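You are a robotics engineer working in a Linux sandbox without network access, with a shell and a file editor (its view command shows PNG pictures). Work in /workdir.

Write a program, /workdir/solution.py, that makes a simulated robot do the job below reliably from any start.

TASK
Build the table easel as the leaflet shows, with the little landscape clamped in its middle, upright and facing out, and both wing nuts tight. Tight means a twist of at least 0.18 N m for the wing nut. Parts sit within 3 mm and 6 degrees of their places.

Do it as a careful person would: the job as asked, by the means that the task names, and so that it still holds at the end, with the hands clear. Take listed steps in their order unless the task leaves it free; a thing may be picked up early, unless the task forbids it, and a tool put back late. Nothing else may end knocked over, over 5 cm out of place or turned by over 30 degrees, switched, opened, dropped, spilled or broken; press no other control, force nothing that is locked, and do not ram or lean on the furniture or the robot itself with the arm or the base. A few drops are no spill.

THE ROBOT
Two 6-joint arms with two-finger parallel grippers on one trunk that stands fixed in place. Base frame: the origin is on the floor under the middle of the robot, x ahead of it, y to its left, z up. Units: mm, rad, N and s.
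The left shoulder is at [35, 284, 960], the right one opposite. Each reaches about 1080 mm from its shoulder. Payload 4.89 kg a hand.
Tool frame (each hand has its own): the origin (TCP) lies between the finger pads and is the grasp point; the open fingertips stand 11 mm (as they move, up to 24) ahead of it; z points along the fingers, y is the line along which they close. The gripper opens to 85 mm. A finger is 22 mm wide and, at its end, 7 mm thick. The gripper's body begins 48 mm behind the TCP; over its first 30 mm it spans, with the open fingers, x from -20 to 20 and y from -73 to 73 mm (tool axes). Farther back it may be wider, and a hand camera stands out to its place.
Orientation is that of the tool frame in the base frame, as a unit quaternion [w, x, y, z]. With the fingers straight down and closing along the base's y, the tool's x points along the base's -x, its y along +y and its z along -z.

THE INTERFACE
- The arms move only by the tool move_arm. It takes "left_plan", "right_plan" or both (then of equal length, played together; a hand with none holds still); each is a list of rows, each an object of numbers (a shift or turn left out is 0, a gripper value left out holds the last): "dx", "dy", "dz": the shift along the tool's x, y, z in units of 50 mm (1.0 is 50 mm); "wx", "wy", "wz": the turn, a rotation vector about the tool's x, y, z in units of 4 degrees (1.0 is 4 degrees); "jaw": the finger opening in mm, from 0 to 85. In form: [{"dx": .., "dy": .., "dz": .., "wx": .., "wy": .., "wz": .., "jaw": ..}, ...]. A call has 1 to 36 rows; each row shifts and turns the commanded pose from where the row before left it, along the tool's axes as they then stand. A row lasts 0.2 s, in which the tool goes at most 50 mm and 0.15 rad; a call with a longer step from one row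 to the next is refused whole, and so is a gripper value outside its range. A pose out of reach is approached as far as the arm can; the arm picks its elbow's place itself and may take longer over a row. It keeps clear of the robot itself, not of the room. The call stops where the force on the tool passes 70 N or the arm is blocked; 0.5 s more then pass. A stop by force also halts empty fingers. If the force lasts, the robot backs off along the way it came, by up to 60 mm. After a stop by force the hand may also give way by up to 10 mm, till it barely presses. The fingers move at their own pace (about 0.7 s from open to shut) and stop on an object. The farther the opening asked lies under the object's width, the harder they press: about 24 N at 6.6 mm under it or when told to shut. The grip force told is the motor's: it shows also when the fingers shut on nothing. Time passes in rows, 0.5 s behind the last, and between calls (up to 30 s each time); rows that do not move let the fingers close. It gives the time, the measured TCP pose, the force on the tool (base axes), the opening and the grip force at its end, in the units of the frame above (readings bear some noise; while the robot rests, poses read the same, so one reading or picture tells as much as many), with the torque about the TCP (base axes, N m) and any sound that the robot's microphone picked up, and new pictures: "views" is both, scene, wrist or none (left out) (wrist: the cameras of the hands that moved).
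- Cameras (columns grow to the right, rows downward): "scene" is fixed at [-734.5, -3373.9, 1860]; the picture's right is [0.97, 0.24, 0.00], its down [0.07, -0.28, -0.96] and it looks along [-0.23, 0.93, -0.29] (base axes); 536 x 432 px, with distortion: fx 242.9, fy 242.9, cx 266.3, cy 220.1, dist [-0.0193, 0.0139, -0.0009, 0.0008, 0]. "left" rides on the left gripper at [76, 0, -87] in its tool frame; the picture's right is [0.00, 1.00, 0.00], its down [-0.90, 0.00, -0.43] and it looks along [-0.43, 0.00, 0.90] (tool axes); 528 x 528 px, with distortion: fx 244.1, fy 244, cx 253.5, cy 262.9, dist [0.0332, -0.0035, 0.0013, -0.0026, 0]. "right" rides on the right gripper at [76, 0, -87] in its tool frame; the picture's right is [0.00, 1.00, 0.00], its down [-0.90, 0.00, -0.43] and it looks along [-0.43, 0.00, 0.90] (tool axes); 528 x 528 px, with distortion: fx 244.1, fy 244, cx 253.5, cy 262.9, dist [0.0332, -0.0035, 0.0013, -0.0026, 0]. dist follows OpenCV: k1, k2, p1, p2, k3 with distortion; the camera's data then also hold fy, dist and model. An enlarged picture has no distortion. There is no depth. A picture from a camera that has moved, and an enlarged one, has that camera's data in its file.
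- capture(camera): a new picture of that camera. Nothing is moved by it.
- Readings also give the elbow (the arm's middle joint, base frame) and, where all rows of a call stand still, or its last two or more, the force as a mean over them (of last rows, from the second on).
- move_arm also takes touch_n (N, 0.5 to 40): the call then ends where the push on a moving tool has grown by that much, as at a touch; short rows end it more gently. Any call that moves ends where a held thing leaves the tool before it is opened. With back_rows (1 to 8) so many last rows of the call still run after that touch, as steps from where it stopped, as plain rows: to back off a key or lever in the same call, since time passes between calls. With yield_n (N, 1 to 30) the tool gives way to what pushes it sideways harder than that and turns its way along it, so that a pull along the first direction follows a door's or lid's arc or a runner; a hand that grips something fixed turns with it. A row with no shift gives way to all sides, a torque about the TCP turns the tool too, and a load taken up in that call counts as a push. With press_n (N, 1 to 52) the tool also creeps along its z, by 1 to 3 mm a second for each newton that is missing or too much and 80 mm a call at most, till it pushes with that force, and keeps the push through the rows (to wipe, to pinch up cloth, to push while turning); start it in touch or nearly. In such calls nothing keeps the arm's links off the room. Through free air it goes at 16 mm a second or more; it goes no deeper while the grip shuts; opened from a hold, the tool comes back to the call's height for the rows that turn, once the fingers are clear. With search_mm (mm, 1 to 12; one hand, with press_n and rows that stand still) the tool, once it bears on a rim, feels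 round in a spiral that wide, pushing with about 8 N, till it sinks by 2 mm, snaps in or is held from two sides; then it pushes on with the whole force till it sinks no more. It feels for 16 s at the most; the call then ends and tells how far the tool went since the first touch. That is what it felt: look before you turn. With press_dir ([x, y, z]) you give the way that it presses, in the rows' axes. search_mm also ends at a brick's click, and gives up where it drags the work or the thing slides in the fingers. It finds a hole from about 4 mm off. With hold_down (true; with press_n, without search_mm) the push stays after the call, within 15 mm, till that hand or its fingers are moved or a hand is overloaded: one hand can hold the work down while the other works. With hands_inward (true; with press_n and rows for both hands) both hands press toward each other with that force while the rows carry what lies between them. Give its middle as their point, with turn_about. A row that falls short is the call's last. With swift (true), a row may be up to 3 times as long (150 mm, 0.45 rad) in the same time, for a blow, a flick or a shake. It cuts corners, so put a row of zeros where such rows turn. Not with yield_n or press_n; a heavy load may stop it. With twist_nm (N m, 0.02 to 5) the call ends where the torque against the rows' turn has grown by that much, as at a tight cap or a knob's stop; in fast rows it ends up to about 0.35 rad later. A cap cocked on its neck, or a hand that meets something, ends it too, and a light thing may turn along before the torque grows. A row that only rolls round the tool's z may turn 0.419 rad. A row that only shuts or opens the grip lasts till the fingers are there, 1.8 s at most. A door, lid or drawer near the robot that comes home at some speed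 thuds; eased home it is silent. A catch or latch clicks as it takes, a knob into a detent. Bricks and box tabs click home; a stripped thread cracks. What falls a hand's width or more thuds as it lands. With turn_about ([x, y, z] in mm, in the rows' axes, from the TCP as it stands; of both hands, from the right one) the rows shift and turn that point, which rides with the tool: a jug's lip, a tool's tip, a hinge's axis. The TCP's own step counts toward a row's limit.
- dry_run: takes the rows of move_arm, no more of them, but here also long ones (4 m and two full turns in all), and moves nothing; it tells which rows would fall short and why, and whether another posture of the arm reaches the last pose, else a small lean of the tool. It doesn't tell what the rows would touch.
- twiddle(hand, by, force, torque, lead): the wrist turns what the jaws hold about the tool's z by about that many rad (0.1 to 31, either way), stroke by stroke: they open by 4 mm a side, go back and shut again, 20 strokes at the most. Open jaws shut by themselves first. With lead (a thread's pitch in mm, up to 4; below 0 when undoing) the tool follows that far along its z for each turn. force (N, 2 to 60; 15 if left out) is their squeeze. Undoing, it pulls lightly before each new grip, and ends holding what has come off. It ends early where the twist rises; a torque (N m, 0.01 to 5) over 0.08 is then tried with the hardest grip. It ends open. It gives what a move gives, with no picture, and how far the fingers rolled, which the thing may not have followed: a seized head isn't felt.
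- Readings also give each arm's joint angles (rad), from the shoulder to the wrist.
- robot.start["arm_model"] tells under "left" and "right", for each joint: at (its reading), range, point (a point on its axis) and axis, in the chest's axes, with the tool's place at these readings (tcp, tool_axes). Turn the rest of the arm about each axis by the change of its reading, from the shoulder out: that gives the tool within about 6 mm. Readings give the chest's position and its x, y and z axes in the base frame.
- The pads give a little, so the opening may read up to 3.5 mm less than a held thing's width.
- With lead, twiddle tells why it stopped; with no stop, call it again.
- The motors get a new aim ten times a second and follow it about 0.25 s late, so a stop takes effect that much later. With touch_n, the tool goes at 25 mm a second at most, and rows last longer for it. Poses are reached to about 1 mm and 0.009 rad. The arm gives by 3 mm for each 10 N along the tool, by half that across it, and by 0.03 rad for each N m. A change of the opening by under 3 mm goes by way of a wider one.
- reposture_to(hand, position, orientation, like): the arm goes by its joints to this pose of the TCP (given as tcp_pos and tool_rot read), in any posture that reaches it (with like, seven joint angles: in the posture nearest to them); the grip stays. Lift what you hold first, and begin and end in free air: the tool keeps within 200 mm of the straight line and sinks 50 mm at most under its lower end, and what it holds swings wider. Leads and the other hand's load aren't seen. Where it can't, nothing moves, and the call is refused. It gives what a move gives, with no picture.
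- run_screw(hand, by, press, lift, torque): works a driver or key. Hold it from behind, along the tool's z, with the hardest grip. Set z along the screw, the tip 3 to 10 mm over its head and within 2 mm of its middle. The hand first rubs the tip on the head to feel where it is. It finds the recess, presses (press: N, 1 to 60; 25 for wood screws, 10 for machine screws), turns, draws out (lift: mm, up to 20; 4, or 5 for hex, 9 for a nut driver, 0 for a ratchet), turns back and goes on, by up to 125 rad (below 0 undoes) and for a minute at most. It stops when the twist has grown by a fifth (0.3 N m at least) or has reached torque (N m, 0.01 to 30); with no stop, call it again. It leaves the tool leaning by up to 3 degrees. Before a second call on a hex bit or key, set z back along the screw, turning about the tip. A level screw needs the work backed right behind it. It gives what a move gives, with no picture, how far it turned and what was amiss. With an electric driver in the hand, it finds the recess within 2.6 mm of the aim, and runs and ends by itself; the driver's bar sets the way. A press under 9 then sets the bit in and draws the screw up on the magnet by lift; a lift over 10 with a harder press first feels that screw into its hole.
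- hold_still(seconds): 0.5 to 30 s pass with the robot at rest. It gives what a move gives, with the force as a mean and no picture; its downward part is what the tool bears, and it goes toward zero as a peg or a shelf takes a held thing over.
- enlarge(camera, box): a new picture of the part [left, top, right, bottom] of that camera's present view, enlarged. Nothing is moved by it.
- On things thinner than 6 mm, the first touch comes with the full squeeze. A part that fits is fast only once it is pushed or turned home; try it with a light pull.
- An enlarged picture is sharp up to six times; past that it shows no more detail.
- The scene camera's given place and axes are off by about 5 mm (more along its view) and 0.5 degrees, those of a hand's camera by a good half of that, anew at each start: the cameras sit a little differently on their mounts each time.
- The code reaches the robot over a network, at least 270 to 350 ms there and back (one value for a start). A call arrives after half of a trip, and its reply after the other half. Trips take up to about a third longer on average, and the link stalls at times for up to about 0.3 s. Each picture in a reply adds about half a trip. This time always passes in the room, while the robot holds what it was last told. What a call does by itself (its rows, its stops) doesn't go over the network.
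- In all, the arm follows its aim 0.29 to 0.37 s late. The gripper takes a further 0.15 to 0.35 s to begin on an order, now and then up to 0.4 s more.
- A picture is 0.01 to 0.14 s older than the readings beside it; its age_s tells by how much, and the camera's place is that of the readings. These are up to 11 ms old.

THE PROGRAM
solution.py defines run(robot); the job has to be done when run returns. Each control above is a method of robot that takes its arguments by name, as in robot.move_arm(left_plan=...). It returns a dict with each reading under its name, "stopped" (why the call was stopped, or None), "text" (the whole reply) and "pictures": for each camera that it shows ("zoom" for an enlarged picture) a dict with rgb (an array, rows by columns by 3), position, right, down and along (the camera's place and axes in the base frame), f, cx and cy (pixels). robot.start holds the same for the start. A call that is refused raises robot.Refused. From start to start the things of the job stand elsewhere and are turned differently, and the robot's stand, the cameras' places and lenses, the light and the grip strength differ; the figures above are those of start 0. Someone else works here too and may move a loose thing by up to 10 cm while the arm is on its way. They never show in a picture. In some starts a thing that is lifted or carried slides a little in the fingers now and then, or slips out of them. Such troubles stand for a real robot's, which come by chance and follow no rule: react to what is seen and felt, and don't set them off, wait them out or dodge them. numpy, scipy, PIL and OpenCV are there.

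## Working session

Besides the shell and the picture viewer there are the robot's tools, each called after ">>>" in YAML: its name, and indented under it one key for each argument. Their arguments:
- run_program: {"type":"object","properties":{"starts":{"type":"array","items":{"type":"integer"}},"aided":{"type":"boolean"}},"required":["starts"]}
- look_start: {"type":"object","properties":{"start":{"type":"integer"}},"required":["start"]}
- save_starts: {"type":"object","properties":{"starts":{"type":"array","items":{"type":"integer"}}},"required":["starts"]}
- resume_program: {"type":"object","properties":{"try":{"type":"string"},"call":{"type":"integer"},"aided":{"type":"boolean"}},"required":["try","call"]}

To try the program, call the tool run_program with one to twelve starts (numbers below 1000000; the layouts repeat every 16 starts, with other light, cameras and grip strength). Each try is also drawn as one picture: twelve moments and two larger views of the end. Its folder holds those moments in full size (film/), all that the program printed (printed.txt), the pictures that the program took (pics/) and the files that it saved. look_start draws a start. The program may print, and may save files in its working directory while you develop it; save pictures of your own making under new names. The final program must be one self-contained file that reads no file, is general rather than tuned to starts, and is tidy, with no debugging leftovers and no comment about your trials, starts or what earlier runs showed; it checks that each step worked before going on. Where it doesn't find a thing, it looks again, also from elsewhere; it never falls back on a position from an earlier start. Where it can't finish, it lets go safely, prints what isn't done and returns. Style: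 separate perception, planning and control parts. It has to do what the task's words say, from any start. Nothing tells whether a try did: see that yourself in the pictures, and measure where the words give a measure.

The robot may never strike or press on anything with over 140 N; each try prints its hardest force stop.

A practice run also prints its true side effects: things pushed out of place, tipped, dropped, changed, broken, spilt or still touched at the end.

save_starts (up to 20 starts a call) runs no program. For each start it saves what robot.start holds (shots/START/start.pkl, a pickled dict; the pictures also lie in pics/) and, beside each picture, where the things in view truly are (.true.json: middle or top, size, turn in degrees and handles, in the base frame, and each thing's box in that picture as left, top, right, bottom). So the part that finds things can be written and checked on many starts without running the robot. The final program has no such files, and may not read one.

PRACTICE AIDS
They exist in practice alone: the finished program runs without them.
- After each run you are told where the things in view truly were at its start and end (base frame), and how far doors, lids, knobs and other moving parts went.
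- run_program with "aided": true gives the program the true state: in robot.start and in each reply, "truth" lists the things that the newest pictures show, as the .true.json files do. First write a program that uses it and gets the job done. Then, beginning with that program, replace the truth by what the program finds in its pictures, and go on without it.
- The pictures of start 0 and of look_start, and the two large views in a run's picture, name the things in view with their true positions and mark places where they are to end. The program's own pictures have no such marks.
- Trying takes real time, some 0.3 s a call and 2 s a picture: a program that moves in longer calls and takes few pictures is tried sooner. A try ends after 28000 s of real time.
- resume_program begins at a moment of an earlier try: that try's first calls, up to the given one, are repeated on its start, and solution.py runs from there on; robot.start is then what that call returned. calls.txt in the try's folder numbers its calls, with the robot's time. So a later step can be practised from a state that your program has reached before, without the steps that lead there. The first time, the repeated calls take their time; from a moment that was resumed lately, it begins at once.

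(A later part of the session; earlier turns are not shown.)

```bash
cd /workdir; cat src/c_vision.py src/d_detect.py
```

```text
# ======================================================================================
# Perception, part 1: pictures, and fitting a shape's edges to them.
# ======================================================================================

def fingertip_reach(opening):
    """How far the fingertips stand ahead of the TCP; they swing forward as they shut."""
    swing = math.asin(opening / 114.3 - 0.087)
    return 11.0 + 53.5 * (math.cos(swing) - math.cos(41 * DEG))


def gripper_shape(opening):
    """What of the gripper can come between its own camera and the work, in the tool frame."""
    shape = Shape()
    tip, pad = fingertip_reach(opening), opening / 2
    shape.solid(box_corners((-20, 20), (-36, 36), (-100, -48)))
    for side in (-1, 1):
        shape.solid(np.vstack([box_corners((-11, 11), (side * pad, side * (pad + 7)), (tip,)),
                               box_corners((-11, 11), (side * pad, side * (pad + 14)), (tip - 8, tip - 38))]))
        shape.solid(np.vstack([box_corners((-19, 19), (side * pad, side * (pad + 30)), (tip - 36,)),
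                               box_corners((-19, 19), (side * 6, side * 72), (-80,))]))
    return shape


class Mount:
    """Where a hand's camera sits: as the robot gives it, and the correction found for it."""

    def __init__(self, tool, picture):
        self.given = inv(tool) @ self.given_pose(picture)
        self.correction = np.eye(4)
        self.lens = picture
        self.table_colour = None

    @staticmethod
    def given_pose(picture):
        return pose_from_axes([picture["right"], picture["down"], picture["along"]], picture["position"])

    @property
    def camera(self):
        return self.given @ self.correction


def project(lens, local):
    """Pixels of points given in the camera's frame."""
    depth = np.maximum(local[..., 2], 1.0)
    x, y = local[..., 0] / depth, local[..., 1] / depth
    if "dist" in lens:
        k1, k2, p1, p2, k3 = lens["dist"]
        r2 = np.minimum(x * x + y * y, 4.0)
        gain = 1 + r2 * (k1 + r2 * (k2 + r2 * k3))
        x, y = (x * gain + 2 * p1 * x * y + p2 * (r2 + 2 * x * x),
                y * gain + p1 * (r2 + 2 * y * y) + 2 * p2 * x * y)
    return np.stack([lens["f"] * x + lens["cx"], lens.get("fy", lens["f"]) * y + lens["cy"]], axis=-1)


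def sample(image, pixels):
    pixels = pixels.astype(np.float32)
    return cv2.remap(image, pixels[..., 0], pixels[..., 1], cv2.INTER_LINEAR, borderMode=cv2.BORDER_REPLICATE)


class View:
    """A hand camera's picture, with its place and its colour gradients."""

    def __init__(self, picture, mount, opening):
        self.lens, self.mount = picture, mount
        self.tool = Mount.given_pose(picture) @ inv(mount.given)
        self.gripper = gripper_shape(opening)
        self.lab = cv2.cvtColor(np.asarray(picture["rgb"], np.float32) / 255, cv2.COLOR_RGB2LAB)
        smooth = cv2.GaussianBlur(self.lab, (0, 0), 0.8)
        self.gx = cv2.Sobel(smooth, cv2.CV_32F, 1, 0, scale=1 / 8)
        self.gy = cv2.Sobel(smooth, cv2.CV_32F, 0, 1, scale=1 / 8)

    @property
    def pose(self):
        return self.tool @ self.mount.camera

    @property
    def eye(self):
        return self.pose[:3, 3]

    def chroma(self):
        logs = np.log(cv2.GaussianBlur(np.float32(self.lens["rgb"]), (0, 0), 0.6) + 8)
        return logs[..., ::2] - logs[..., 1:2]

    def clear(self):
        """A mask of the pixels that the gripper leaves free."""
        mask = np.pad(1 - self.covered([(self.gripper, self.tool)])[1:-1, 1:-1], 1)
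        return cv2.erode(mask, np.ones((7, 7)))

    def covered(self, blockers):
        """A mask of the pixels that show these (shape, pose) pairs."""
        mask = np.zeros(self.lab.shape[:2], np.float32)
        for shape, pose in blockers:
            for solid in shape.solids:
                corners = np.clip(self.pixels(apply(pose, solid.corners)), -2e4, 2e4)
                cv2.fillConvexPoly(mask, cv2.convexHull(np.rint(corners).astype(np.int32)), 1)
        return mask

    def pixels(self, points):
        return project(self.lens, apply(inv(self.pose), points))

    def shows(self, points, blockers=()):
        """Which points lie in the picture, clear of the gripper and of the (shape, pose) blockers."""
        local = apply(inv(self.pose), points)
        pixels = project(self.lens, local)
        height, width = self.lab.shape[:2]
        seen = (local[:, 2] > 20) & (pixels > 4).all(axis=1) & (pixels < (width - 5, height - 5)).all(axis=1)
        for shape, pose, margin in [(self.gripper, self.tool, 1.0)] + [(s, p, -0.3) for s, p in blockers]:
            back = inv(pose)
            seen[seen] = ~shape.hides(apply(back, points[seen]), apply(back, self.eye), margin)
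        return seen


class Edges:
    """A shape's visible edge points in one view, and how edge-like the picture is across each."""

    CONTRAST = 1.5
    BEVEL = 0.3    # mm by which an edge may seem to lie off, however close the view

    def __init__(self, shape, pose, view, blockers=()):
        self.view = view
        points, tangents, weights = shape.outline(apply(inv(pose), view.eye))
        seen = view.shows(apply(pose, points), blockers)
        points, tangents, weights = points[seen], tangents[seen], weights[seen]
        pixels = view.pixels(apply(pose, points))
        along = view.pixels(apply(pose, points + 0.1 * tangents)) - pixels
        self.points, self.pixels = points, pixels
        self.normals = unit(along)[:, ::-1] * (1, -1)
        self.weights = weights * self.distinct(tangents)
        steps = [view.pixels(apply(pose, points + 0.1 * axis)) - pixels for axis in np.eye(3)]
        self.pull = np.stack([(step * self.normals).sum(axis=1) / 0.1 for step in steps], axis=1)
        self.slopes = np.c_[self.pull, np.cross(points, self.pull)]
        scale = np.median(np.linalg.norm(self.pull, axis=1)) if len(points) else 0.0
        self.slack = max(1.0, self.BEVEL * scale)
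        self.trust = 1 / (1 + 4 * (self.BEVEL * scale) ** 2)

    def distinct(self, tangents):
        """Less weight for edges that nearly fall together in the picture, as they blur each other."""
        weights = np.ones(len(self.points))
        if len(weights) > 1:
            a, b = cKDTree(self.pixels).query_pairs(9, output_type="ndarray").T
            across = np.abs(((self.pixels[a] - self.pixels[b]) * self.normals[a]).sum(axis=1))
            apart = np.linalg.norm(np.cross(self.points[a] - self.points[b], tangents[a]), axis=1)
            close = (np.abs((self.normals[a] * self.normals[b]).sum(axis=1)) > 0.95) & (across < 3) & (apart > 1.2)
            weights[a[close]] = weights[b[close]] = 0.3
        return weights

    def strength(self, reach):
        """Gradient across the edge, less that along it, from -reach to reach pixels off each point."""
        offsets = np.arange(-reach, reach + 1)
        spots = self.pixels[:, None] + offsets[:, None] * self.normals[:, None]
        tangent = (self.normals[:, ::-1] * (1, -1))[:, None]
        gx, gy = (sum(sample(g, spots + k * tangent) for k in (-1.5, 0, 1.5)) / 3
                  for g in (self.view.gx, self.view.gy))
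        nx, ny = self.normals[:, 0, None, None], self.normals[:, 1, None, None]
        across = np.linalg.norm(gx * nx + gy * ny, axis=2)
        return np.maximum(across - np.linalg.norm(gy * nx - gx * ny, axis=2), 0)

    def peaks(self, reach):
        """Offsets (pixels) and scores (0 to 1) of the sharp edges across each point."""
        strength = self.strength(reach + 3)
        far_before, before, middle, after, far_after = (
            strength[:, 3 + k:strength.shape[1] - 3 + k] for k in (-3, -1, 0, 1, 3))
        height = np.maximum(middle - 0.8 * np.minimum(far_before, far_after), 0)
        scores = np.where((middle >= before) & (middle > after), height / (height + self.CONTRAST), 0)
        fine = 0.5 * (before - after) / np.minimum(before + after - 2 * middle, -1e-6)
        return np.arange(-reach, reach + 1) + np.clip(fine, -0.5, 0.5), scores

    def match(self, spread):
        """For each point the offset of the likeliest edge within about the spread, and its score."""
        spread *= self.slack
        offsets, scores = self.peaks(math.ceil(2 * spread))
        best = (scores * np.exp(-0.5 * (offsets / spread) ** 2)).argmax(axis=1)
        rows = np.arange(len(best))
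        return offsets[rows, best], scores[rows, best]

    def hits(self):
        """For each point, from 0 to 1, how surely it lies on an edge."""
        offsets, scores = self.match(1.5)
        return np.clip(scores / 0.3, 0, 1) * (np.abs(offsets) < 1.8 * self.slack)


def visible_edges(shape, pose, views, blockers):
    edges = [Edges(shape, pose, view, blockers) for view in views]
    return [e for e in edges if len(e.points)]


def search_pose(shape, pose, views, freedom, blockers):
    """Coarse step: of many poses drawn from the freedom, the one with most edges under the outline."""
    random = np.random.default_rng(0)
    tables = []
    for edges in visible_edges(shape, pose, views, blockers):
        slopes = edges.slopes @ freedom
        spread = np.linalg.norm(slopes, axis=1)
        reach = int(np.clip(3 * np.percentile(spread, 80), 4, 120))
        tables.append((slopes, edges.peaks(reach)[1], edges.weights, reach, np.median(spread)))
    best = np.zeros((1, freedom.shape[1]))
    for scatter in (1.2, 0.4, 0.15):
        draws = np.repeat(best, 2400 // len(best), axis=0)
        draws = np.vstack([best, draws + scatter * random.normal(size=draws.shape)])
        total = np.zeros(len(draws))
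        for slopes, scores, weights, reach, spread in tables:
            width = max(1.0, 0.15 * scatter * spread)
            bump = -0.3 * (np.arange(-math.ceil(2 * width), math.ceil(2 * width) + 1) / width) ** 2
            wide = np.maximum(ndimage.grey_dilation(scores, structure=0.5 * bump[None]), 0)
            columns = np.clip(np.rint(draws @ slopes.T).astype(int) + reach, 0, 2 * reach)
            total += wide[np.arange(len(wide)), columns] @ weights
        total *= 1 - 0.006 * (draws ** 2).sum(axis=1)
        best = draws[np.argsort(-total)[:24]]
    return best[0]


def robust_weights(offsets, scores, edges, spread):
    return edges.trust * edges.weights * scores ** 2 / (1 + (2 * offsets / spread / edges.slack) ** 2) ** 2


def fit_pose(shape, guess, views, freedom, blockers=(), search=True):
    """The pose near the guess at which the shape's edges lie on those of the pictures.

    The columns of freedom are the twists (in the shape's frame) by which the guess may be off.
    """
    amount = search_pose(shape, guess, views, freedom, blockers) if search else np.zeros(freedom.shape[1])
    for spread in (4.0, 3.0, 2.0, 1.5, 1.2):
        matrix, vector = np.eye(len(amount)), -amount
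        for edges in visible_edges(shape, guess @ twist_pose(freedom @ amount), views, blockers):
            offsets, scores = edges.match(spread)
            slopes = edges.slopes @ freedom
            weighted = slopes.T * robust_weights(offsets, scores, edges, spread)
            matrix, vector = matrix + weighted @ slopes, vector + weighted @ offsets
        amount = amount + np.linalg.solve(matrix, vector)
    return guess @ twist_pose(freedom @ amount)


def share_found(outlines, credit=0.0):
    """The share of these Edges that lies on edges of the pictures, in the direction where it is least.

    Credit counts as so many points found, for a thing that is trusted to be there while it is hidden.
    """
    total, found = (2 + credit) * np.eye(2), credit * np.eye(2)
    for edges in outlines:
        total = total + (edges.normals.T * edges.weights) @ edges.normals
        found = found + (edges.normals.T * edges.weights * edges.hits()) @ edges.normals
    return np.linalg.eigvals(np.linalg.solve(total, found)).real.min()


def agreement(shape, pose, views, blockers=(), credit=0.0):
    return share_found(visible_edges(shape, pose, views, blockers), credit)


def evidence(shape, pose, views, blockers=()):
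    """The edge points that the views bear out, less those that they do not: this tells rival poses apart."""
    return sum(edges.weights @ (edges.hits() - 0.6) for edges in visible_edges(shape, pose, views, blockers))


def freedom_in(frame, shifts, turns):
    """Freedom for fit_pose: shifts (mm) and turns (degrees) along the axes of a frame on the shape."""
    axes, origin = frame[:3, :3].T, frame[:3, 3]
    columns = [np.r_[axis, 0, 0, 0] * size for axis, size in zip(axes, shifts) if size]
    columns += [np.r_[np.cross(origin, axis), axis] * size * DEG for axis, size in zip(axes, turns) if size]
    return np.array(columns).T


# ======================================================================================
# Perception, part 2: finding things on the table, and calibrating a camera on them.
# ======================================================================================

def ramp(value, low, high):
    return np.clip((value - low) / (high - low), 0, 1)


def hues(view):
    """How much redder and how much bluer than the table each pixel is, as logarithms."""
    return cv2.split(view.chroma - view.mount.table_colour)


def brassy(view):
    red, blue = hues(view)
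    return ramp(blue + 1.5 * np.maximum(red - 0.05, 0), -0.15, -0.5) * ramp(red, -0.3, -0.2)


def papery(view):
    red, blue = hues(view)
    return ramp(blue - red, 0.18, 0.32) * ramp(red, -0.45, -0.35) * ramp(view.lab[..., 0], 25, 40)


def painted(view):
    """The blues and greens of the landscape, which neither wood nor bare canvas has."""
    return ramp(hues(view)[0], -0.3, -0.42)


def vivid(view):
    """Colours far from the line on which those of paper and of all woods lie."""
    red, blue = hues(view)
    along = np.clip(0.6 * red - 0.8 * blue, -0.35, 0.25)
    return ramp(np.hypot(red - 0.6 * along, blue + 0.8 * along), 0.15, 0.3)


class Ground:
    """A square grid over the table, onto which pictures are laid at a chosen height."""

    def __init__(self, centre, radius, cell=2.5):
        self.cell = cell
        steps = np.arange(-radius, radius, cell)
        self.xy = np.stack(np.meshgrid(steps, steps), axis=-1) + centre[:2]

    def level(self, z):
        return np.dstack([self.xy, np.full(self.xy.shape[:2], z)])

    def laid(self, view, z, image):
        """An image of the view as it falls on the level z, and how well each cell is seen."""
        local = apply(inv(view.pose), self.level(z))
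        pixels = project(view.lens, local)
        steepness = np.maximum(view.eye[2] - z, 0) / np.linalg.norm(local, axis=2)
        return sample(image, pixels), sample(view.clear, pixels) * (local[..., 2] > 20) * steepness ** 3

    def fused(self, views, z, images, blockers=()):
        """The mean of the views' images on a level, leaving out what the blockers hide."""
        total, weights = 0.0, 0.03
        for view, image in zip(views, images):
            values, weight = self.laid(view, z, image)
            weight = weight * (1 - self.laid(view, z, view.covered(blockers))[0])
            total, weights = total + weight * values, weights + weight
        return np.float32(total / weights)

    def edge_field(self, views, z):
        """How edge-like the views find each cell on a level: a complex number at twice the edge's angle."""
        total, weights = 0.0, 0.1
        for view in views:
            lab, weight = self.laid(view, z, view.lab)
            slope = cv2.Sobel(lab, cv2.CV_32F, 1, 0, scale=1 / 8) + 1j * cv2.Sobel(lab, cv2.CV_32F, 0, 1, scale=1 / 8)
            field = -(slope ** 2).sum(axis=2)
            total, weights = total + weight * field / (np.abs(field) + 9.0), weights + weight
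        return ndimage.gaussian_filter(np.complex64(total / weights), 0.6)

    def mean_under(self, image, offsets, yaw):
        """For each cell, the image's mean over these offsets (mm) from it, turned by the yaw."""
        cells = np.rint(apply(turn("z", yaw), offsets)[:, :2] / self.cell).astype(int)
        pad, size = np.abs(cells).max(), len(image)
        padded, total = np.pad(image, pad), np.zeros_like(image)
        for column, row in cells + pad:
            total += padded[row:row + size, column:column + size]
        return total / len(cells)

    def best_places(self, score_at, yaws, z, count):
        """The poses at the highest local maxima of a score over cells and yaws."""
        best, best_yaw = np.zeros(self.xy.shape[:2], np.float32), np.zeros(self.xy.shape[:2])
        for yaw in yaws:
            score = score_at(yaw)
            best_yaw[score > best] = yaw
            best = np.maximum(best, score)
        tops = np.argwhere((best >= ndimage.maximum_filter(best, round(60 / self.cell))) & (best > 0))
        tops = [tuple(top) for top in tops[np.argsort(-best[tuple(tops.T)])[:count]]]
        return [shift(*self.xy[top], z) @ turn("z", best_yaw[top]) for top in tops]


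def table_height(views, centre):
    """The level on which two views agree best."""
    ground = Ground(centre, 350, 3.0)
    levels = np.arange(450.0, min(view.eye[2] for view in views) - 200, 4.0)
    scores = []
    for z in levels:
        (a, seen_a), (b, seen_b) = (ground.laid(view, z, view.lab) for view in views)
        a, b = (np.tanh((lab - cv2.GaussianBlur(lab, (0, 0), 2.0)) / 1.5) for lab in (a, b))
        both = cv2.erode(np.float32(np.minimum(seen_a, seen_b) > 0.2), np.ones((9, 9)))[..., None]
        scores.append((a * b * both).sum() / math.sqrt((a * a * both).sum() * (b * b * both).sum() + 1e5))
    return levels[np.argmax(scores)]


def outline_places(shape, rest, yaws, views, ground, table, count):
    """Places on the table where the top edges of a shape, resting so, lie on edges of the views."""
    points, tangents = apply(rest, shape.points), shape.tangents @ rest[:3, :3].T
    top = points[:, 2].max()
    sides = []
    for axis in (0, 1):
        edge = points[(points[:, 2] > top - 3.0) & (np.abs(tangents[:, axis]) > 0.9)]
        edge = edge[np.unique(np.rint(edge[:, :2] / np.roll((7.0, 2.0), axis)), axis=0, return_index=True)[1]]
        sides += [(1 - 2 * axis, edge[side * edge[:, 1 - axis] > 0]) for side in (-1, 1)]
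    field = ground.edge_field(views, table + top)

    def score_at(yaw):
        along = np.float32((field * np.complex64(np.exp(-2j * yaw * DEG))).real)
        return math.prod(ground.mean_under(np.maximum(sign * along, 0), edge, yaw) + 0.02 for sign, edge in sides)

    return ground.best_places(score_at, yaws, table, count)


def patch_places(image, inside, outsides, yaws, ground, table, count):
    """Places on the table where an image is high on the inside points and low on each group outside."""
    def score_at(yaw):
        around = [ground.mean_under(image, points, yaw) for points in outsides]
        return ground.mean_under(image, inside, yaw) - np.max(around, axis=0) - 0.05

    return ground.best_places(score_at, yaws, table, count)


def nut_places(views, ground, table, count, blockers):
    image = ground.fused(views, table + 9, map(brassy, views), blockers)
    inside = np.vstack([circle((0, 0, 0), 5, 8), box_corners((-15, -12, -9, 9, 12, 15), (0,), (0,))])
    outsides = [box_corners((-4, 0, 4), (-10.5, 10.5), (0,)), circle((0, 0, 0), 28, 12)]
    return patch_places(image, inside, outsides, range(0, 180, 15), ground, table, count)


def leaflet_places(views, ground, table, count, blockers):
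    """Places where paper begins along a line that has the robot before it."""
    image = ground.fused(views, table, map(papery, views), blockers)
    along = np.linspace(-200, 200, 21)
    front = box_corners(along, (-106,), (0,))
    outsides = [np.vstack([front[::2], box_corners((-240, -222, 222, 240), (-90, -80), (0,))]), front]
    inside = box_corners(along, (-88, -62), (0,))
    x, y = ground.xy.mean(axis=(0, 1))
    return patch_places(image, inside, outsides, math.atan2(y, x) / DEG + np.arange(-180, 0, 3), ground, table, count)


def table_colour(views, centre, table):
    """The commonest chroma on the table around a point."""
    laid = [Ground(centre, 200, 5.0).laid(view, table, view.chroma) for view in views]
    return np.median(np.vstack([chroma[weight > 0.05] for chroma, weight in laid]), axis=0)


def vivid_patches(views, ground, table, blockers):
    """Points of the table that large things of vivid colours stand on or hide: other people's things."""
    coloured = np.uint8(ground.fused(views, table + 20, map(vivid, views), blockers) > 0.4)
    labels, count = ndimage.label(cv2.dilate(coloured, np.ones((round(28 / ground.cell),) * 2)))
    mask = np.zeros_like(coloured)
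    for label in range(1, count + 1):
        cells = np.argwhere((labels == label) & (coloured > 0))[:, ::-1]
        if len(cells) * ground.cell ** 2 > 2500:
            cv2.fillConvexPoly(mask, cv2.convexHull(np.int32(cells)), 1)
    return ground.xy[mask > 0]


def colour_share(test, pose, points, views, blockers):
    """How much of a colour the views show at these points of a thing, or None if they hardly show them."""
    total = weights = 0.0
    for view in views:
        spots = apply(pose, points)
        pixels = view.pixels(spots[view.shows(spots, blockers)])
        if len(pixels) > 2:
            breadth = np.linalg.svd(pixels - pixels.mean(axis=0), compute_uv=False).min()
            total, weights = total + breadth * sample(test(view), pixels[None]).mean(), weights + breadth
    return total / weights if weights > 0.02 * np.linalg.norm(np.ptp(points, axis=0)) else None


def calibrate(mount, shape, pose, views, freedom, blockers=()):
    """Correct a camera's mount so that all its views show the shape at one pose. Returns that pose."""
    spread = np.r_[np.full(3, 4.0), np.full(3, 0.3 * DEG)]
    loose = freedom_in(np.eye(4), (5, 5, 5), (0.4, 0.4, 0.8))
    seen_at = [fit_pose(shape, pose, [view], loose, blockers) for view in views]
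    size = 6 + freedom.shape[1]
    for reach in (2.0, 3.0, 2.5, 2.0, 1.5):
        matrix, vector = np.eye(size), np.r_[-pose_twist(mount.correction) / spread, np.zeros(size - 6)]
        for view, own in zip(views, seen_at):
            for edges in visible_edges(shape, own, [view], blockers):
                offsets, scores = edges.match(reach)
                found = edges.pixels + offsets[:, None] * edges.normals
                misses = ((found - view.pixels(apply(pose, edges.points))) * edges.normals).sum(axis=1)
                local = inv(view.pose) @ pose
                pull = edges.pull @ local[:3, :3].T
                slopes = np.c_[-np.c_[pull, np.cross(apply(local, edges.points), pull)] * spread,
                               edges.slopes @ freedom]
                weighted = slopes.T * robust_weights(offsets, scores, edges, reach) * 0.12
                matrix, vector = matrix + weighted @ slopes, vector + weighted @ misses
        step = np.linalg.solve(matrix, vector)
        mount.correction = mount.correction @ twist_pose(step[:6] * spread)
        pose = pose @ twist_pose(freedom @ step[6:])
        seen_at = [pose] * len(views)
    return pose
```

```bash
cd /workdir; cat src/d_scene.py src/h_looking.py
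```

```text
# ======================================================================================
# Perception, part 3: what is known of the things on the table.
# ======================================================================================

class Thing:
    """A part or other thing; its pose is None while it is lost or in a hand."""

    def __init__(self, kind):
        self.kind, self.shape = kind, SHAPES[kind]
        self.pose = None
        self.seat = None
        self.rest = RESTS[kind][0]

    @property
    def corners(self):
        return apply(self.pose, self.shape.corners)

    @property
    def middle(self):
        return (self.corners.min(axis=0) + self.corners.max(axis=0)) / 2


def upright_frame(shape, pose):
    """In the shape's frame: a frame under its middle with the axes of the robot's base."""
    corners = apply(pose, shape.corners)
    return inv(pose) @ shift(*corners.mean(axis=0)[:2], corners[:, 2].min())


def sliding(shape, pose, distance, angle, height=0.0):
    """The freedom of a thing that may have slid and turned on the table."""
    return freedom_in(upright_frame(shape, pose), (distance, distance, height), (0, 0, angle))


def best_views(shape, pose, views, blockers, count=4):
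    """The views that show most of a shape, largest."""
    def worth(view):
        edges = Edges(shape, pose, view, blockers)
        return np.linalg.norm(edges.pull, axis=1).sum()
    return sorted(views, key=worth, reverse=True)[:count] if len(views) > count else views


class Scene:
    """The table, the things on it, and the room that they leave."""

    CLUTTER_HEIGHT = 115.0
    LIKE, SURE = 0.62, 0.8    # likenesses that tell a thing, and that it lies flat
    # For some things a colour, the share of it that they should show, and the points on them that show it.
    MARKS = {"upright": (brassy, 0.25, box_corners((-1, 1), (-1, 1), (250, 256, 262))),
             "nut": (brassy, 0.25, np.vstack([circle((0, 0, 10.8), 5.5, 6), box_corners((-13, 13), (0,), (12, 15))])),
             "canvas": (painted, 0.25, box_corners((-60, -20, 20, 60), (-8.2,), (40, 70, 100))),
             "leaflet": (papery, 0.7, np.array([(x, 0.362 * z - 97, z) for x in range(-190, 200, 38)
                                                for z in (15, 90, 165, 240)]))}

    def __init__(self, headroom, elbowroom):
        self.headroom = headroom    # the height under which all counts as taken until the table is surveyed
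        self.elbowroom = elbowroom  # and how far an arm may reach until the leaflet has shown where the wall is
        self.table = None
        self.clutter = self.patch = self.wall = None
        self.shunned = []           # points of the table where a part could not be put down
        self.holder_empty = False
        kinds = "base canvas holder leaflet ledge clamp rail upright upright nut nut".split()
        self.things = [Thing(kind) for kind in kinds]
        self.base, self.canvas, self.holder, self.leaflet = self.things[:4]

    def of_kind(self, kind):
        return [thing for thing in self.things if thing.kind == kind]

    def placed(self, but=()):
        return [thing for thing in self.things if thing.pose is not None and thing not in but]

    def easel(self):
        return [self.base] + [thing for thing in self.things if thing.seat is not None]

    def move_easel(self, pose):
        """Note a new pose of the base; the mounted parts go along."""
        motion = pose @ inv(self.base.pose)
        for part in self.easel():
            part.pose = motion @ part.pose

    def face_from_leaflet(self):
        """The base is the same both ways round: call the side away from the leaflet its front."""
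        if self.base.pose[:3, 1] @ self.leaflet.pose[:3, 1] < 0:
            self.base.pose = self.base.pose @ turn("z", 180)

    def open_seats(self, kind):
        taken = [thing.seat[:3, 3] for thing in self.of_kind(kind) if thing.seat is not None]
        return [seat for seat in SEATS[kind] if not any(np.allclose(seat[:3, 3], spot) for spot in taken)]

    def seat_pose(self, kind, seat, spot):
        """Where a seat is, going by the parts that bear it, and of the two studs by that nearer to the spot."""
        if kind == "upright":
            return self.base.pose @ seat
        if kind == "canvas":
            ledge = self.of_kind("ledge")[0]
            pose = ledge.pose @ inv(ledge.seat) @ seat
            return pose @ shift(x=-(inv(self.base.pose) @ pose)[0, 3])
        if kind == "nut":
            holes = apply(self.of_kind("rail")[0].pose, box_corners((-POST_X, POST_X), (0,), (RAIL_TOP,)))
            pose = self.base.pose @ seat
            pose[:2, 3] = min(holes, key=lambda hole: np.linalg.norm(hole - pose[:3, 3]))[:2]
            return pose
        posts = sorted(self.of_kind("upright"), key=lambda post: post.seat[0, 3])
        tips = [apply(post.pose, (0, 0, STUD_TIP)) for post in posts]
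        across = self.of_kind("clamp")[0].pose[:3, 0] if kind == "rail" else tips[1] - tips[0]
        frame = shift(*np.mean(tips, axis=0)) @ turn("z", math.atan2(across[1], across[0]) / DEG) @ shift(z=-STUD_Z)
        if kind == "rail":
            near = np.argmin([np.linalg.norm(tip - spot) for tip in tips])
            frame[:3, 3] += tips[near] - apply(frame, (posts[near].seat[0, 3], 0, STUD_Z))
        return frame @ seat

    def blockers(self, *but):
        return [(thing.shape, thing.pose) for thing in self.placed(but)]

    def gaps(self, spheres, ignore=()):
        """Each sphere's clearance."""
        points = spheres[..., :3].reshape(-1, 3)
        gaps = points[:, 2] - (self.table if self.clutter is not None else self.headroom)
        if "table" in ignore:
            gaps += 1000
        for thing in self.placed(ignore):
            local = apply(inv(thing.pose), points)
            near = (np.maximum(thing.shape.low - local, local - thing.shape.high) < 90).all(axis=1)
            for solid in thing.shape.solids if near.any() else ():
                gaps[near] = np.minimum(gaps[near], solid.clearance(local[near]))
        if self.wall is not None:
            gaps = np.minimum(gaps, self.wall_gaps(points))
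        if self.clutter is not None:
            above = points[:, 2] - self.table - self.CLUTTER_HEIGHT
            low = above < 90
            beside = self.clutter.query(points[low, :2], distance_upper_bound=90)[0]
            gaps[low] = np.minimum(gaps[low], np.hypot(np.maximum(above[low], 0), beside) - 2)
        return gaps.reshape(spheres.shape[:-1]) - spheres[..., 3]

    def wall_gaps(self, points):
        """Clearance from the wall, and from the shelves and cupboards that may line it on either side of the work."""
        x, y, z = apply(inv(self.wall), points).T
        shelves, cupboards = -150 - y, np.maximum(-370 - y, z - 350)
        return np.minimum(110 - y, np.maximum(630 - np.abs(x), np.minimum(shelves, cupboards)))

    def mark_ground(self):
        """Note the patch of the table that the things have shown to be there, and the wall behind the leaflet.

        The long things lie roughly square to that wall.
        """
        long_things = [inv(self.leaflet.pose) @ thing.pose for thing in self.placed(self.of_kind("nut") + [self.holder])]
        square = np.angle(np.exp(4j * DEG * np.array([heading(pose) for pose in long_things])).sum(), deg=True) / 4
        self.wall = self.leaflet.pose @ turn("z", square)
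        corners = np.vstack([thing.corners for thing in self.placed([self.leaflet])])[:, :2]
        self.patch = ConvexHull(corners).equations

    def overhang(self, points):
        """How far each point lies outside the patch."""
        return (points[..., :2] @ self.patch[:, :2].T + self.patch[:, 2]).max(axis=-1)

    def supports(self, thing, poses):
        """At which of these poses the middle half of a thing lies over the patch."""
        core = (thing.shape.corners + thing.shape.corners.mean(axis=0)) / 2
        return self.overhang(np.einsum("nij,kj->nki", poses[:, :3, :3], core) + poses[:, None, :3, 3]).max(axis=1) < 0

    def spots(self, thing):
        """Points of the patch with some room around them for a thing."""
        points = Ground(self.base.middle, 500, 22.0).level(self.table).reshape(-1, 3)
        points = points[self.overhang(points) < -10]
        for spot in self.shunned:
            points = points[np.linalg.norm(points - spot, axis=1) > 70]
        return points[self.gaps(np.c_[points + 10 * UP, 0 * points[:, 0]], [thing, "table"]) > 20]

    def map_clutter(self, views):
        ground = Ground(self.base.middle, 640, 4.0)
        patches = vivid_patches(views, ground, self.table, self.blockers())
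        self.clutter = cKDTree(np.vstack([patches, ground.xy[0, 0] - 1e4]))

    def is_taken(self, thing, pose):
        """Whether the thing, at this pose, would lie in another."""
        points = apply(pose, thing.shape.points[::5] * 0.8 + thing.shape.corners.mean(axis=0) * 0.2)
        inside = np.zeros(len(points), bool)
        for other in self.placed([thing, self.holder]):
            for solid in other.shape.solids:
                inside |= solid.clearance(apply(inv(other.pose), points)) < 2.0
        return inside.mean() > (0.4 if thing.kind == "nut" else 0.12)

    def likeness(self, thing, pose, views):
        """How well the views bear out the thing at a pose, from 0 to 1: by its edges, and its colour if it tells."""
        blockers = self.blockers(thing)
        score = agreement(thing.shape, pose, best_views(thing.shape, pose, views, blockers), blockers)
        if thing is self.leaflet:
            score = min(1.0, 1.6 * score)
        if thing.kind in self.MARKS:
            colour = self.colouring(thing, pose, views)
            score *= 0.8 if colour is None else 0.5 + 0.5 * colour
        return score

    def colouring(self, thing, pose, views):
        """How well the views show a thing's telling colour at a pose, from 0 to 1. None if they hardly show its place."""
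        test, full, points = self.MARKS[thing.kind]
        opaque = [(thing.shape, pose)] if thing in (self.canvas, self.leaflet) else []
        share = colour_share(test, pose, points, views, self.blockers(thing) + opaque)
        return share and ramp(share, 0.4 * full, full)

    def is_reversed(self, views):
        """Whether the views show the canvas to face the other way than was thought."""
        front, back = (self.colouring(self.canvas, self.canvas.pose @ turn("z", yaw), views) for yaw in (0, 180))
        return (0.3 if back is None else back) > (0.3 if front is None else front)

    def places(self, thing, rest, views, centre, radius):
        blockers = self.blockers(thing)
        if thing is self.leaflet:
            return leaflet_places(views, Ground(centre, radius + 100, 4.0), self.table, 4, blockers)
        if thing.kind == "nut":
            places = nut_places(views, Ground(centre, radius), self.table, 7, blockers)
            yaws = (0,) if lean(rest) < 45 else (-30, 0, 30, 150, 180, 210)
            return [place @ turn("z", yaw) for place in places for yaw in yaws]
        yaws = np.arange(0, 360 if thing.kind in ONE_SIDED else 180, 2.5)
        places = outline_places(thing.shape, rest, yaws, views, Ground(centre, radius), self.table, 7)
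        return places + [place @ turn("z", 180) for place in places if thing.kind in ONE_SIDED]

    def fit_resting(self, thing, guess, views):
        """The pose near a guess at which the views show a thing that rests on the table."""
        distance, angle = {"nut": (3, 8), "leaflet": (10, 1.5)}.get(thing.kind, (3, 1.5))
        blockers = self.blockers(thing)
        return fit_pose(thing.shape, guess, best_views(thing.shape, guess, views, blockers),
                        sliding(thing.shape, guess, distance, angle), blockers)

    def rests(self, thing):
        """How a thing may rest unless it has toppled."""
        return [shift(z=HOLDER_FLOOR)] if thing is self.canvas and not self.holder_empty else RESTS[thing.kind]

    def candidates(self, thing, views, centre, radius, rests=None):
        """Poses on the table at which the views may show a thing, as (likeness, pose), best first."""
        guesses = [place @ rest for rest in rests or self.rests(thing)
                   for place in self.places(thing, rest, views, centre, radius)]
        poses = [self.fit_resting(thing, guess, views) for guess in guesses if not self.is_taken(thing, guess)]
        return sorted(((self.likeness(thing, pose, views), pose) for pose in poses), key=first, reverse=True)

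    def fit_fallen(self, thing, guess, views):
        """The pose near a rough guess at which the views show a thing that may lean on another."""
        shifts, turns = np.array([(2, 2, 2), (14, 14, 8)] if thing.kind == "nut" else [(10, 4, 5), (4, 4, 3)])
        blockers = self.blockers(thing)
        views = best_views(thing.shape, guess, views, blockers)
        for loose in (1.0, 0.5):
            freedom = freedom_in(shift(*thing.shape.corners.mean(axis=0)), loose * shifts, loose * turns)
            guess = fit_pose(thing.shape, guess, views, freedom, blockers)
        return guess

    def suspects(self, thing, views, centre, radius):
        """The best pose at each place where the views may show a fallen thing, as (likeness, pose), best first."""
        shape, blockers = thing.shape, self.blockers(thing)
        found = self.candidates(thing, views, centre, radius, self.rests(thing) + TOPPLED[thing.kind])
        if found and found[0][0] < self.SURE:
            poses = [self.fit_fallen(thing, pose, views) for _, pose in found[:6]]
            found += [(self.likeness(thing, pose, views) - 0.05, pose) for pose in poses if is_propped(thing.kind, pose)]
        found = sorted((pair for pair in found if not self.is_taken(thing, pair[1])), key=first, reverse=True)
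        best = []
        while found:
            middles = np.array([apply(pose, shape.corners.mean(axis=0)) for _, pose in found])
            here = np.linalg.norm(middles - middles[0], axis=1) < 30
            rivals = [pair for pair in itertools.compress(found, here) if pair[0] > found[0][0] - 0.15]
            views_here = best_views(shape, found[0][1], views, blockers)
            best.append(max(rivals, key=lambda pair: evidence(shape, pair[1], views_here, blockers)))
            found = list(itertools.compress(found, ~here))
        return best

    def find(self, things, views, centre, radius):
        """Look for the lost ones of these things. Returns those that are still lost."""
        for kind in dict.fromkeys(thing.kind for thing in things if thing.pose is None):
            lost = [thing for thing in things if thing.kind == kind and thing.pose is None]
            for likeness, pose in self.candidates(lost[0], views, centre, radius):
                if lost and likeness > self.LIKE and not self.is_taken(lost[0], pose):
                    self.put(lost.pop(0), pose)
        return [thing for thing in things if thing.pose is None]
< truncated lines 273-289 >
... "rail": ((1.0, 1.0, 0.4), (0.4, 0.3, 0.8)), "nut": ((0.5, 0.5, 1.0), (1.0, 1.0, 4.0))}


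class Looker:
    """Keeps the scene true to the table."""

    def __init__(self, rig):
        self.rig, self.scene = rig, rig.scene
        self.vouched = None    # a thing that shows poorly from close by, but that a search found in its place

    def visit(self, planner, options, take):
        """Go to each (tool pose, joint angles) option, the nearest next, and take pictures there."""
        options, views = list(options), []
        while options:
            pose, _ = options.pop(int(np.argmin([planner.travel(joints) for _, joints in options])))
            try:
                self.rig.go(planner, pose)
            except NoWay as trouble:
                print(trouble)
                continue
            views.append(take())
        return views

    def ring(self, planner, centre):
        """Wide views outward from over a point of the table, four ways."""
        options = []
        for bearing in range(0, 360, 90):
            for radius in (300, 220, 140):
                target = centre + apply(turn("z", bearing), (radius, 0, 0))
                poses = planner.view_poses(target, (470,), (20,), (bearing + 180, bearing + 160, bearing + 200))
                if poses:
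                    options.append(poses[0])
                    break
        return self.visit(planner, options, planner.hand.picture)

    def measure_table(self, planner):
        """Two views side by side, and the level on which they agree."""
        hand, target = planner.hand, self.rig.centre - 280 * UP
        options = planner.view_poses(target, (470, 520), (20,))
        if not options:
            raise Trouble("there is no place to see the table from")
        pose, _ = min(options, key=lambda option: planner.travel(option[1]))
        inward = unit((planner.arm.foot - pose[:3, 3]) * (1, 1, 0))
        views = []
        for spot in (pose, shift(*(110 * np.cross(UP, inward) + 15 * inward)) @ pose):
            self.rig.go(planner, spot, 85.0)
            views.append(hand.picture())
        return views, table_height(views, target)

    def find_base(self, views, centre):
        """The base, and with it the table's true height, which may lie a little off the centre's."""
        scene, base, best = self.scene, self.scene.base, (0.0, None)
        for offset in (-6, -20, 8, -34):
            scene.table = centre[2] + offset
            for _, pose in scene.candidates(base, views, centre, 400)[:2]:
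                pose = fit_pose(base.shape, pose, views, sliding(base.shape, pose, 3, 1, 6))
                best = max(best, (scene.likeness(base, pose, views), pose), key=first)
            if best[0] > 0.6:
                break
        if best[0] < 0.35:
            raise Trouble("the base is not to be seen")
        base.pose = best[1]
        scene.table = base.pose[2, 3]

    def look_around_base(self, planner):
        """Wide and close views of the base from five places, as unlike as the arm can reach."""
        hand, base = planner.hand, self.scene.base
        options = planner.view_poses(base.middle, (400, 480, 560), (10, 35, 52))

        def novelty(option):
            pose = option[0]
            return min(gap_between(pose, other)[1] + 1.5 * lean(inv(pose) @ other) for other, _ in chosen) \
                - 0.05 * np.linalg.norm(pose[:3, 3] - base.middle)

        chosen = sorted(options, key=lambda option: planner.travel(option[1]))[:1]
        while len(chosen) < min(5, len(options)):
            chosen.append(max(options, key=novelty))
        views = self.visit(planner, chosen, lambda: (hand.picture(), hand.close_up(base.corners, 20)))
        if len(views) < 2:
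            raise Trouble(f"the {hand.side} hand cannot see the base")
        return zip(*views)

    def calibrate(self, planner):
        """Look at the base from several sides and correct the camera's mount. Returns the wide views."""
        scene, base, mount = self.scene, self.scene.base, planner.hand.mount
        for _ in range(3):
            wide, close = self.look_around_base(planner)
            blockers = scene.blockers(base)
            pose = fit_pose(base.shape, base.pose, wide, sliding(base.shape, base.pose, 10, 2, 12), blockers)
            pose = calibrate(mount, base.shape, pose, close, sliding(base.shape, pose, 5, 2, 5), blockers)
            if agreement(base.shape, pose, close, blockers) > 0.6:
                scene.move_easel(pose)
                mount.table_colour = table_colour(wide, pose[:3, 3], pose[2, 3])
                planner.hand.calibrated = True
                return list(wide)
            mount.correction = np.eye(4)
            self.find_easel(wide)
        raise Trouble(f"the {planner.hand.side} hand's views of the base do not agree")

    def survey(self):
        """Find the table and all things on it."""
        scene, planner = self.scene, self.rig.surveyor()
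        views, level = self.measure_table(planner)
        centre = np.r_[self.rig.centre[:2], level]
        scene.headroom = level + SHAPES["leaflet"].high[2] + 10
        views += self.ring(planner, centre)
        self.find_base(views, centre)
        views += self.calibrate(planner)
        scene.table = scene.base.pose[2, 3]
        lost = scene.find([thing for thing in scene.things if thing is not scene.holder], views, centre, 560)
        if lost:
            views += self.sweep(planner)
            scene.find(lost, views, scene.base.middle, 560)
        for thing in scene.leaflet, scene.canvas:
            if thing.pose is None:
                raise Trouble(f"the {thing.kind} is not to be seen")
        scene.map_clutter(views)
        scene.mark_ground()

    def check_loose(self, planner, thing):
        """Fit a thing on the table anew from close by, or else search for it. Returns whether it was in its place."""
        scene, views = self.scene, [planner.hand.close_up(thing.corners)]
        freedom = sliding(thing.shape, thing.pose, 3.0, 8.0 if thing.kind == "nut" else 2.0, 0.5)
        pose = fit_pose(thing.shape, thing.pose, views, freedom, scene.blockers(thing))
        vouched, self.vouched = self.vouched, None
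        moved = np.linalg.norm(apply(pose, thing.shape.corners) - thing.corners, axis=1).mean()
        if scene.likeness(thing, pose, views) > (0.36 if moved < 6 else scene.LIKE):
            scene.put(thing, pose)
        elif thing is not vouched:
            middle = thing.middle
            self.relocate(planner, thing, middle)
            self.vouched = thing if np.linalg.norm(thing.middle - middle) < 5 else None
            return False
        return True

    def look_over(self, planner, centre, count, take=None):
        """Views of a point of the table, wide unless told otherwise, from a few places as unlike as the arm can reach."""
        options = planner.view_poses(centre, (340, 430, 520), (10, 30, 45))
        chosen = sorted(options, key=lambda option: planner.travel(option[1]))[:1]

        def novelty(option):
            eye = (option[0] @ planner.hand.mount.camera)[:3, 3]
            apart = min(np.linalg.norm(eye - (other @ planner.hand.mount.camera)[:3, 3]) for other, _ in chosen)
            return min(apart, 220) - 0.4 * np.linalg.norm(eye - centre) - 30 * planner.travel(option[1])

        while len(chosen) < min(count, len(options)):
            chosen.append(max(options, key=novelty))
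        return self.visit(planner, chosen, take or planner.hand.picture)

    def sweep(self, planner):
        """Wide views of the whole table, from around the base."""
        return self.look_over(planner, self.scene.base.middle, 3) + self.ring(planner, self.scene.base.middle)

    def relocate(self, planner, thing, near):
        """Find a thing that is not where it was: near that point first, then all over the table."""
        scene, centre = self.scene, np.r_[near[:2], self.scene.table]
        thing.pose = None
        views = self.look_over(planner, centre, 2)
        if self.is_seated(thing, views) or self.examine(planner, thing, views, centre, 240):
            return
        views += self.sweep(planner)
        if not self.is_seated(thing, views) and not self.examine(planner, thing, views, scene.base.middle, 560):
            raise Trouble(f"the {thing.kind} is lost")

    def examine(self, planner, thing, views, centre, radius):
        """Go through the places where the views may show a lost thing, from close by if in doubt.

        Returns whether the thing was found.
        """
        scene = self.scene
        for likeness, pose in scene.suspects(thing, views, centre, radius)[:3]:
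            if 0.3 < likeness < 0.76 or likeness > 0.3 and flips_from(thing.kind, pose):
                corners = apply(pose, thing.shape.corners)
                middle, size = corners.mean(axis=0), np.ptp(corners, axis=0).max()
                close = self.look_over(planner, middle, 2, functools.partial(planner.hand.close_up, corners, 25.0))
                likeness, pose = (close and scene.suspects(thing, close, middle, 25 + size * 0.6) or [(0.0, None)])[0]
            if likeness > scene.LIKE:
                scene.put(thing, pose)
                if thing is scene.canvas:
                    self.check_facing(planner)
                return True
        return False

    def check_facing(self, planner):
        """See from before or behind which side of the canvas is painted. The wrong way round, it is not mounted."""
        canvas = self.scene.canvas
        bearings = heading(canvas.pose) + np.array([-125, -90, -55, 55, 90, 125])
        options = planner.view_poses(canvas.middle, (300, 380, 460), (35, 50), bearings)
        nearest = sorted(options, key=lambda option: planner.travel(option[1]))[:1]
        if self.scene.is_reversed(self.visit(planner, nearest, planner.hand.picture)):
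            canvas.pose, canvas.seat = canvas.pose @ turn("z", 180), None

    def is_seated(self, thing, views):
        """Whether a lost part has dropped into its seat; if so, that is noted."""
        scene = self.scene
        for seat in scene.open_seats(thing.kind) if thing.kind != "nut" else ():
            pose = fit_pose(thing.shape, scene.base.pose @ seat, views, freedom_in(np.eye(4), (1.5,) * 3, (1,) * 3),
                            scene.blockers())
            if scene.likeness(thing, pose, views) > scene.LIKE:
                thing.pose, thing.seat = pose, seat
                return True
        return False

    def find_easel(self, views):
        """Find the base, which is not where it was."""
        scene, parts = self.scene, self.scene.easel()
        poses = [part.pose for part in parts]
        for part in parts:
            part.pose = None
        found = scene.candidates(scene.base, views, poses[0][:3, 3], 240)
        for part, pose in zip(parts, poses):
            part.pose = pose
        if not found or found[0][0] < 0.4:
            raise Trouble("the base is lost")
        scene.move_easel(max((found[0][1], found[0][1] @ turn("z", 180)), key=lambda pose: pose[:3, 0] @ poses[0][:3, 0]))

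    def relocate_easel(self):
        """See where the easel stands, with a hand whose view no part blocks."""
        planner = next(planner for planner in self.rig.planners if not planner.hand.load)
        views = self.look_over(planner, self.scene.base.middle, 3)
        if self.fit_easel(planner.hand, views, ()) < 0.55:
            self.find_easel(views)

    def fit_load(self, hand, views):
        """Fit the held part anew, from farther off if it has slid. Returns how well it agrees with the views."""
        shape, guess, blockers = hand.load.shape, views[-1].tool @ hand.held, self.scene.blockers()
        turns = {"ledge": (1.0, 1.5, 0.3), "nut": (0.5, 1.5, 4.0)}.get(hand.load.kind, (0.1, 1.5, 0.1))
        best, score, strained = guess, -1.0, False
        for loose in (1.0, 3.0, 7.0):
            freedom = freedom_in(inv(hand.held), (1.5 * loose, 0.7, 1.2 * loose), np.multiply(turns, (1, loose, 1)))
            pose = fit_pose(shape, guess, views, freedom, blockers)
            share = agreement(shape, pose, views, blockers)
            if share > score + (-0.03 if strained else 0.06 + loose / 70):
                best, score = pose, share
            strained = gap_between(guess, best)[0] > 2 * loose
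            if score > 0.8 and not strained:
                break
        hand.hold = hand.hold._replace(pose=inv(best) @ views[-1].tool)
        return score

    def fit_easel(self, hand, views, kinds):
        """Fit the base anew, and then the mounted parts of these kinds. Returns how well the easel agrees."""
        scene, base = self.scene, self.scene.base
        load = [(hand.load.shape, hand.tool @ hand.held)] if hand.load else []
        blockers = scene.blockers(base) + load
        pose, score = base.pose, -1.0
        for loose in (1.0, 4.0):
            fitted = fit_pose(base.shape, base.pose, views, sliding(base.shape, base.pose, loose, loose / 2, 0.3), blockers)
            share = agreement(base.shape, fitted, views, blockers, credit=3.0)
            if share > score + 0.08:
                pose, score = fitted, share
            if score > 0.85:
                break
        scene.move_easel(pose)
        outlines = visible_edges(base.shape, pose, views, blockers)
        for part in scene.easel():
            if part.kind in kinds:
                blockers = scene.blockers(part) + load
                guess = base.pose @ part.seat if part.kind == "upright" else part.pose
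                part.pose = fit_pose(part.shape, guess, views, freedom_in(np.eye(4), *PLAY[part.kind]), blockers)
                outlines += visible_edges(part.shape, part.pose, views, blockers)
        return share_found(outlines, credit=3.0)

    def fit_stud(self, hand, seat, views):
        """A nut's seat, moved from the middle of the rail's hole to where the stud stands in it."""
        freedom = freedom_in(np.eye(4), (1.0, 1.0, 0.2), ())
        pose = fit_pose(SHAPES["stud"], seat, views, freedom, [(hand.load.shape, hand.tool @ hand.held)])
        return raised(pose, seat[2, 3] - pose[2, 3])

    def fit_mounted(self, hand, part):
        """Fit a part that was just mounted. Returns its shift from its seat, or None if it is not to be seen there."""
        views, scene = [hand.picture()], self.scene
        self.fit_easel(hand, views, ())
        blockers, guess, score = scene.blockers(part), part.pose, -1.0
        for loose in (1.0, 3.0, 9.0):
            shifts, turns = PLAY[part.kind]
            shifts = np.multiply(shifts, (min(loose, 4.0), 1, loose))
            pose = fit_pose(part.shape, guess, views, freedom_in(np.eye(4), shifts, turns), blockers)
            share = agreement(part.shape, pose, views, blockers)
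            if share > score + 0.1:
                part.pose, score = pose, share
        return (inv(scene.base.pose) @ part.pose - part.seat)[:3, 3] if score > 0.3 else None
```

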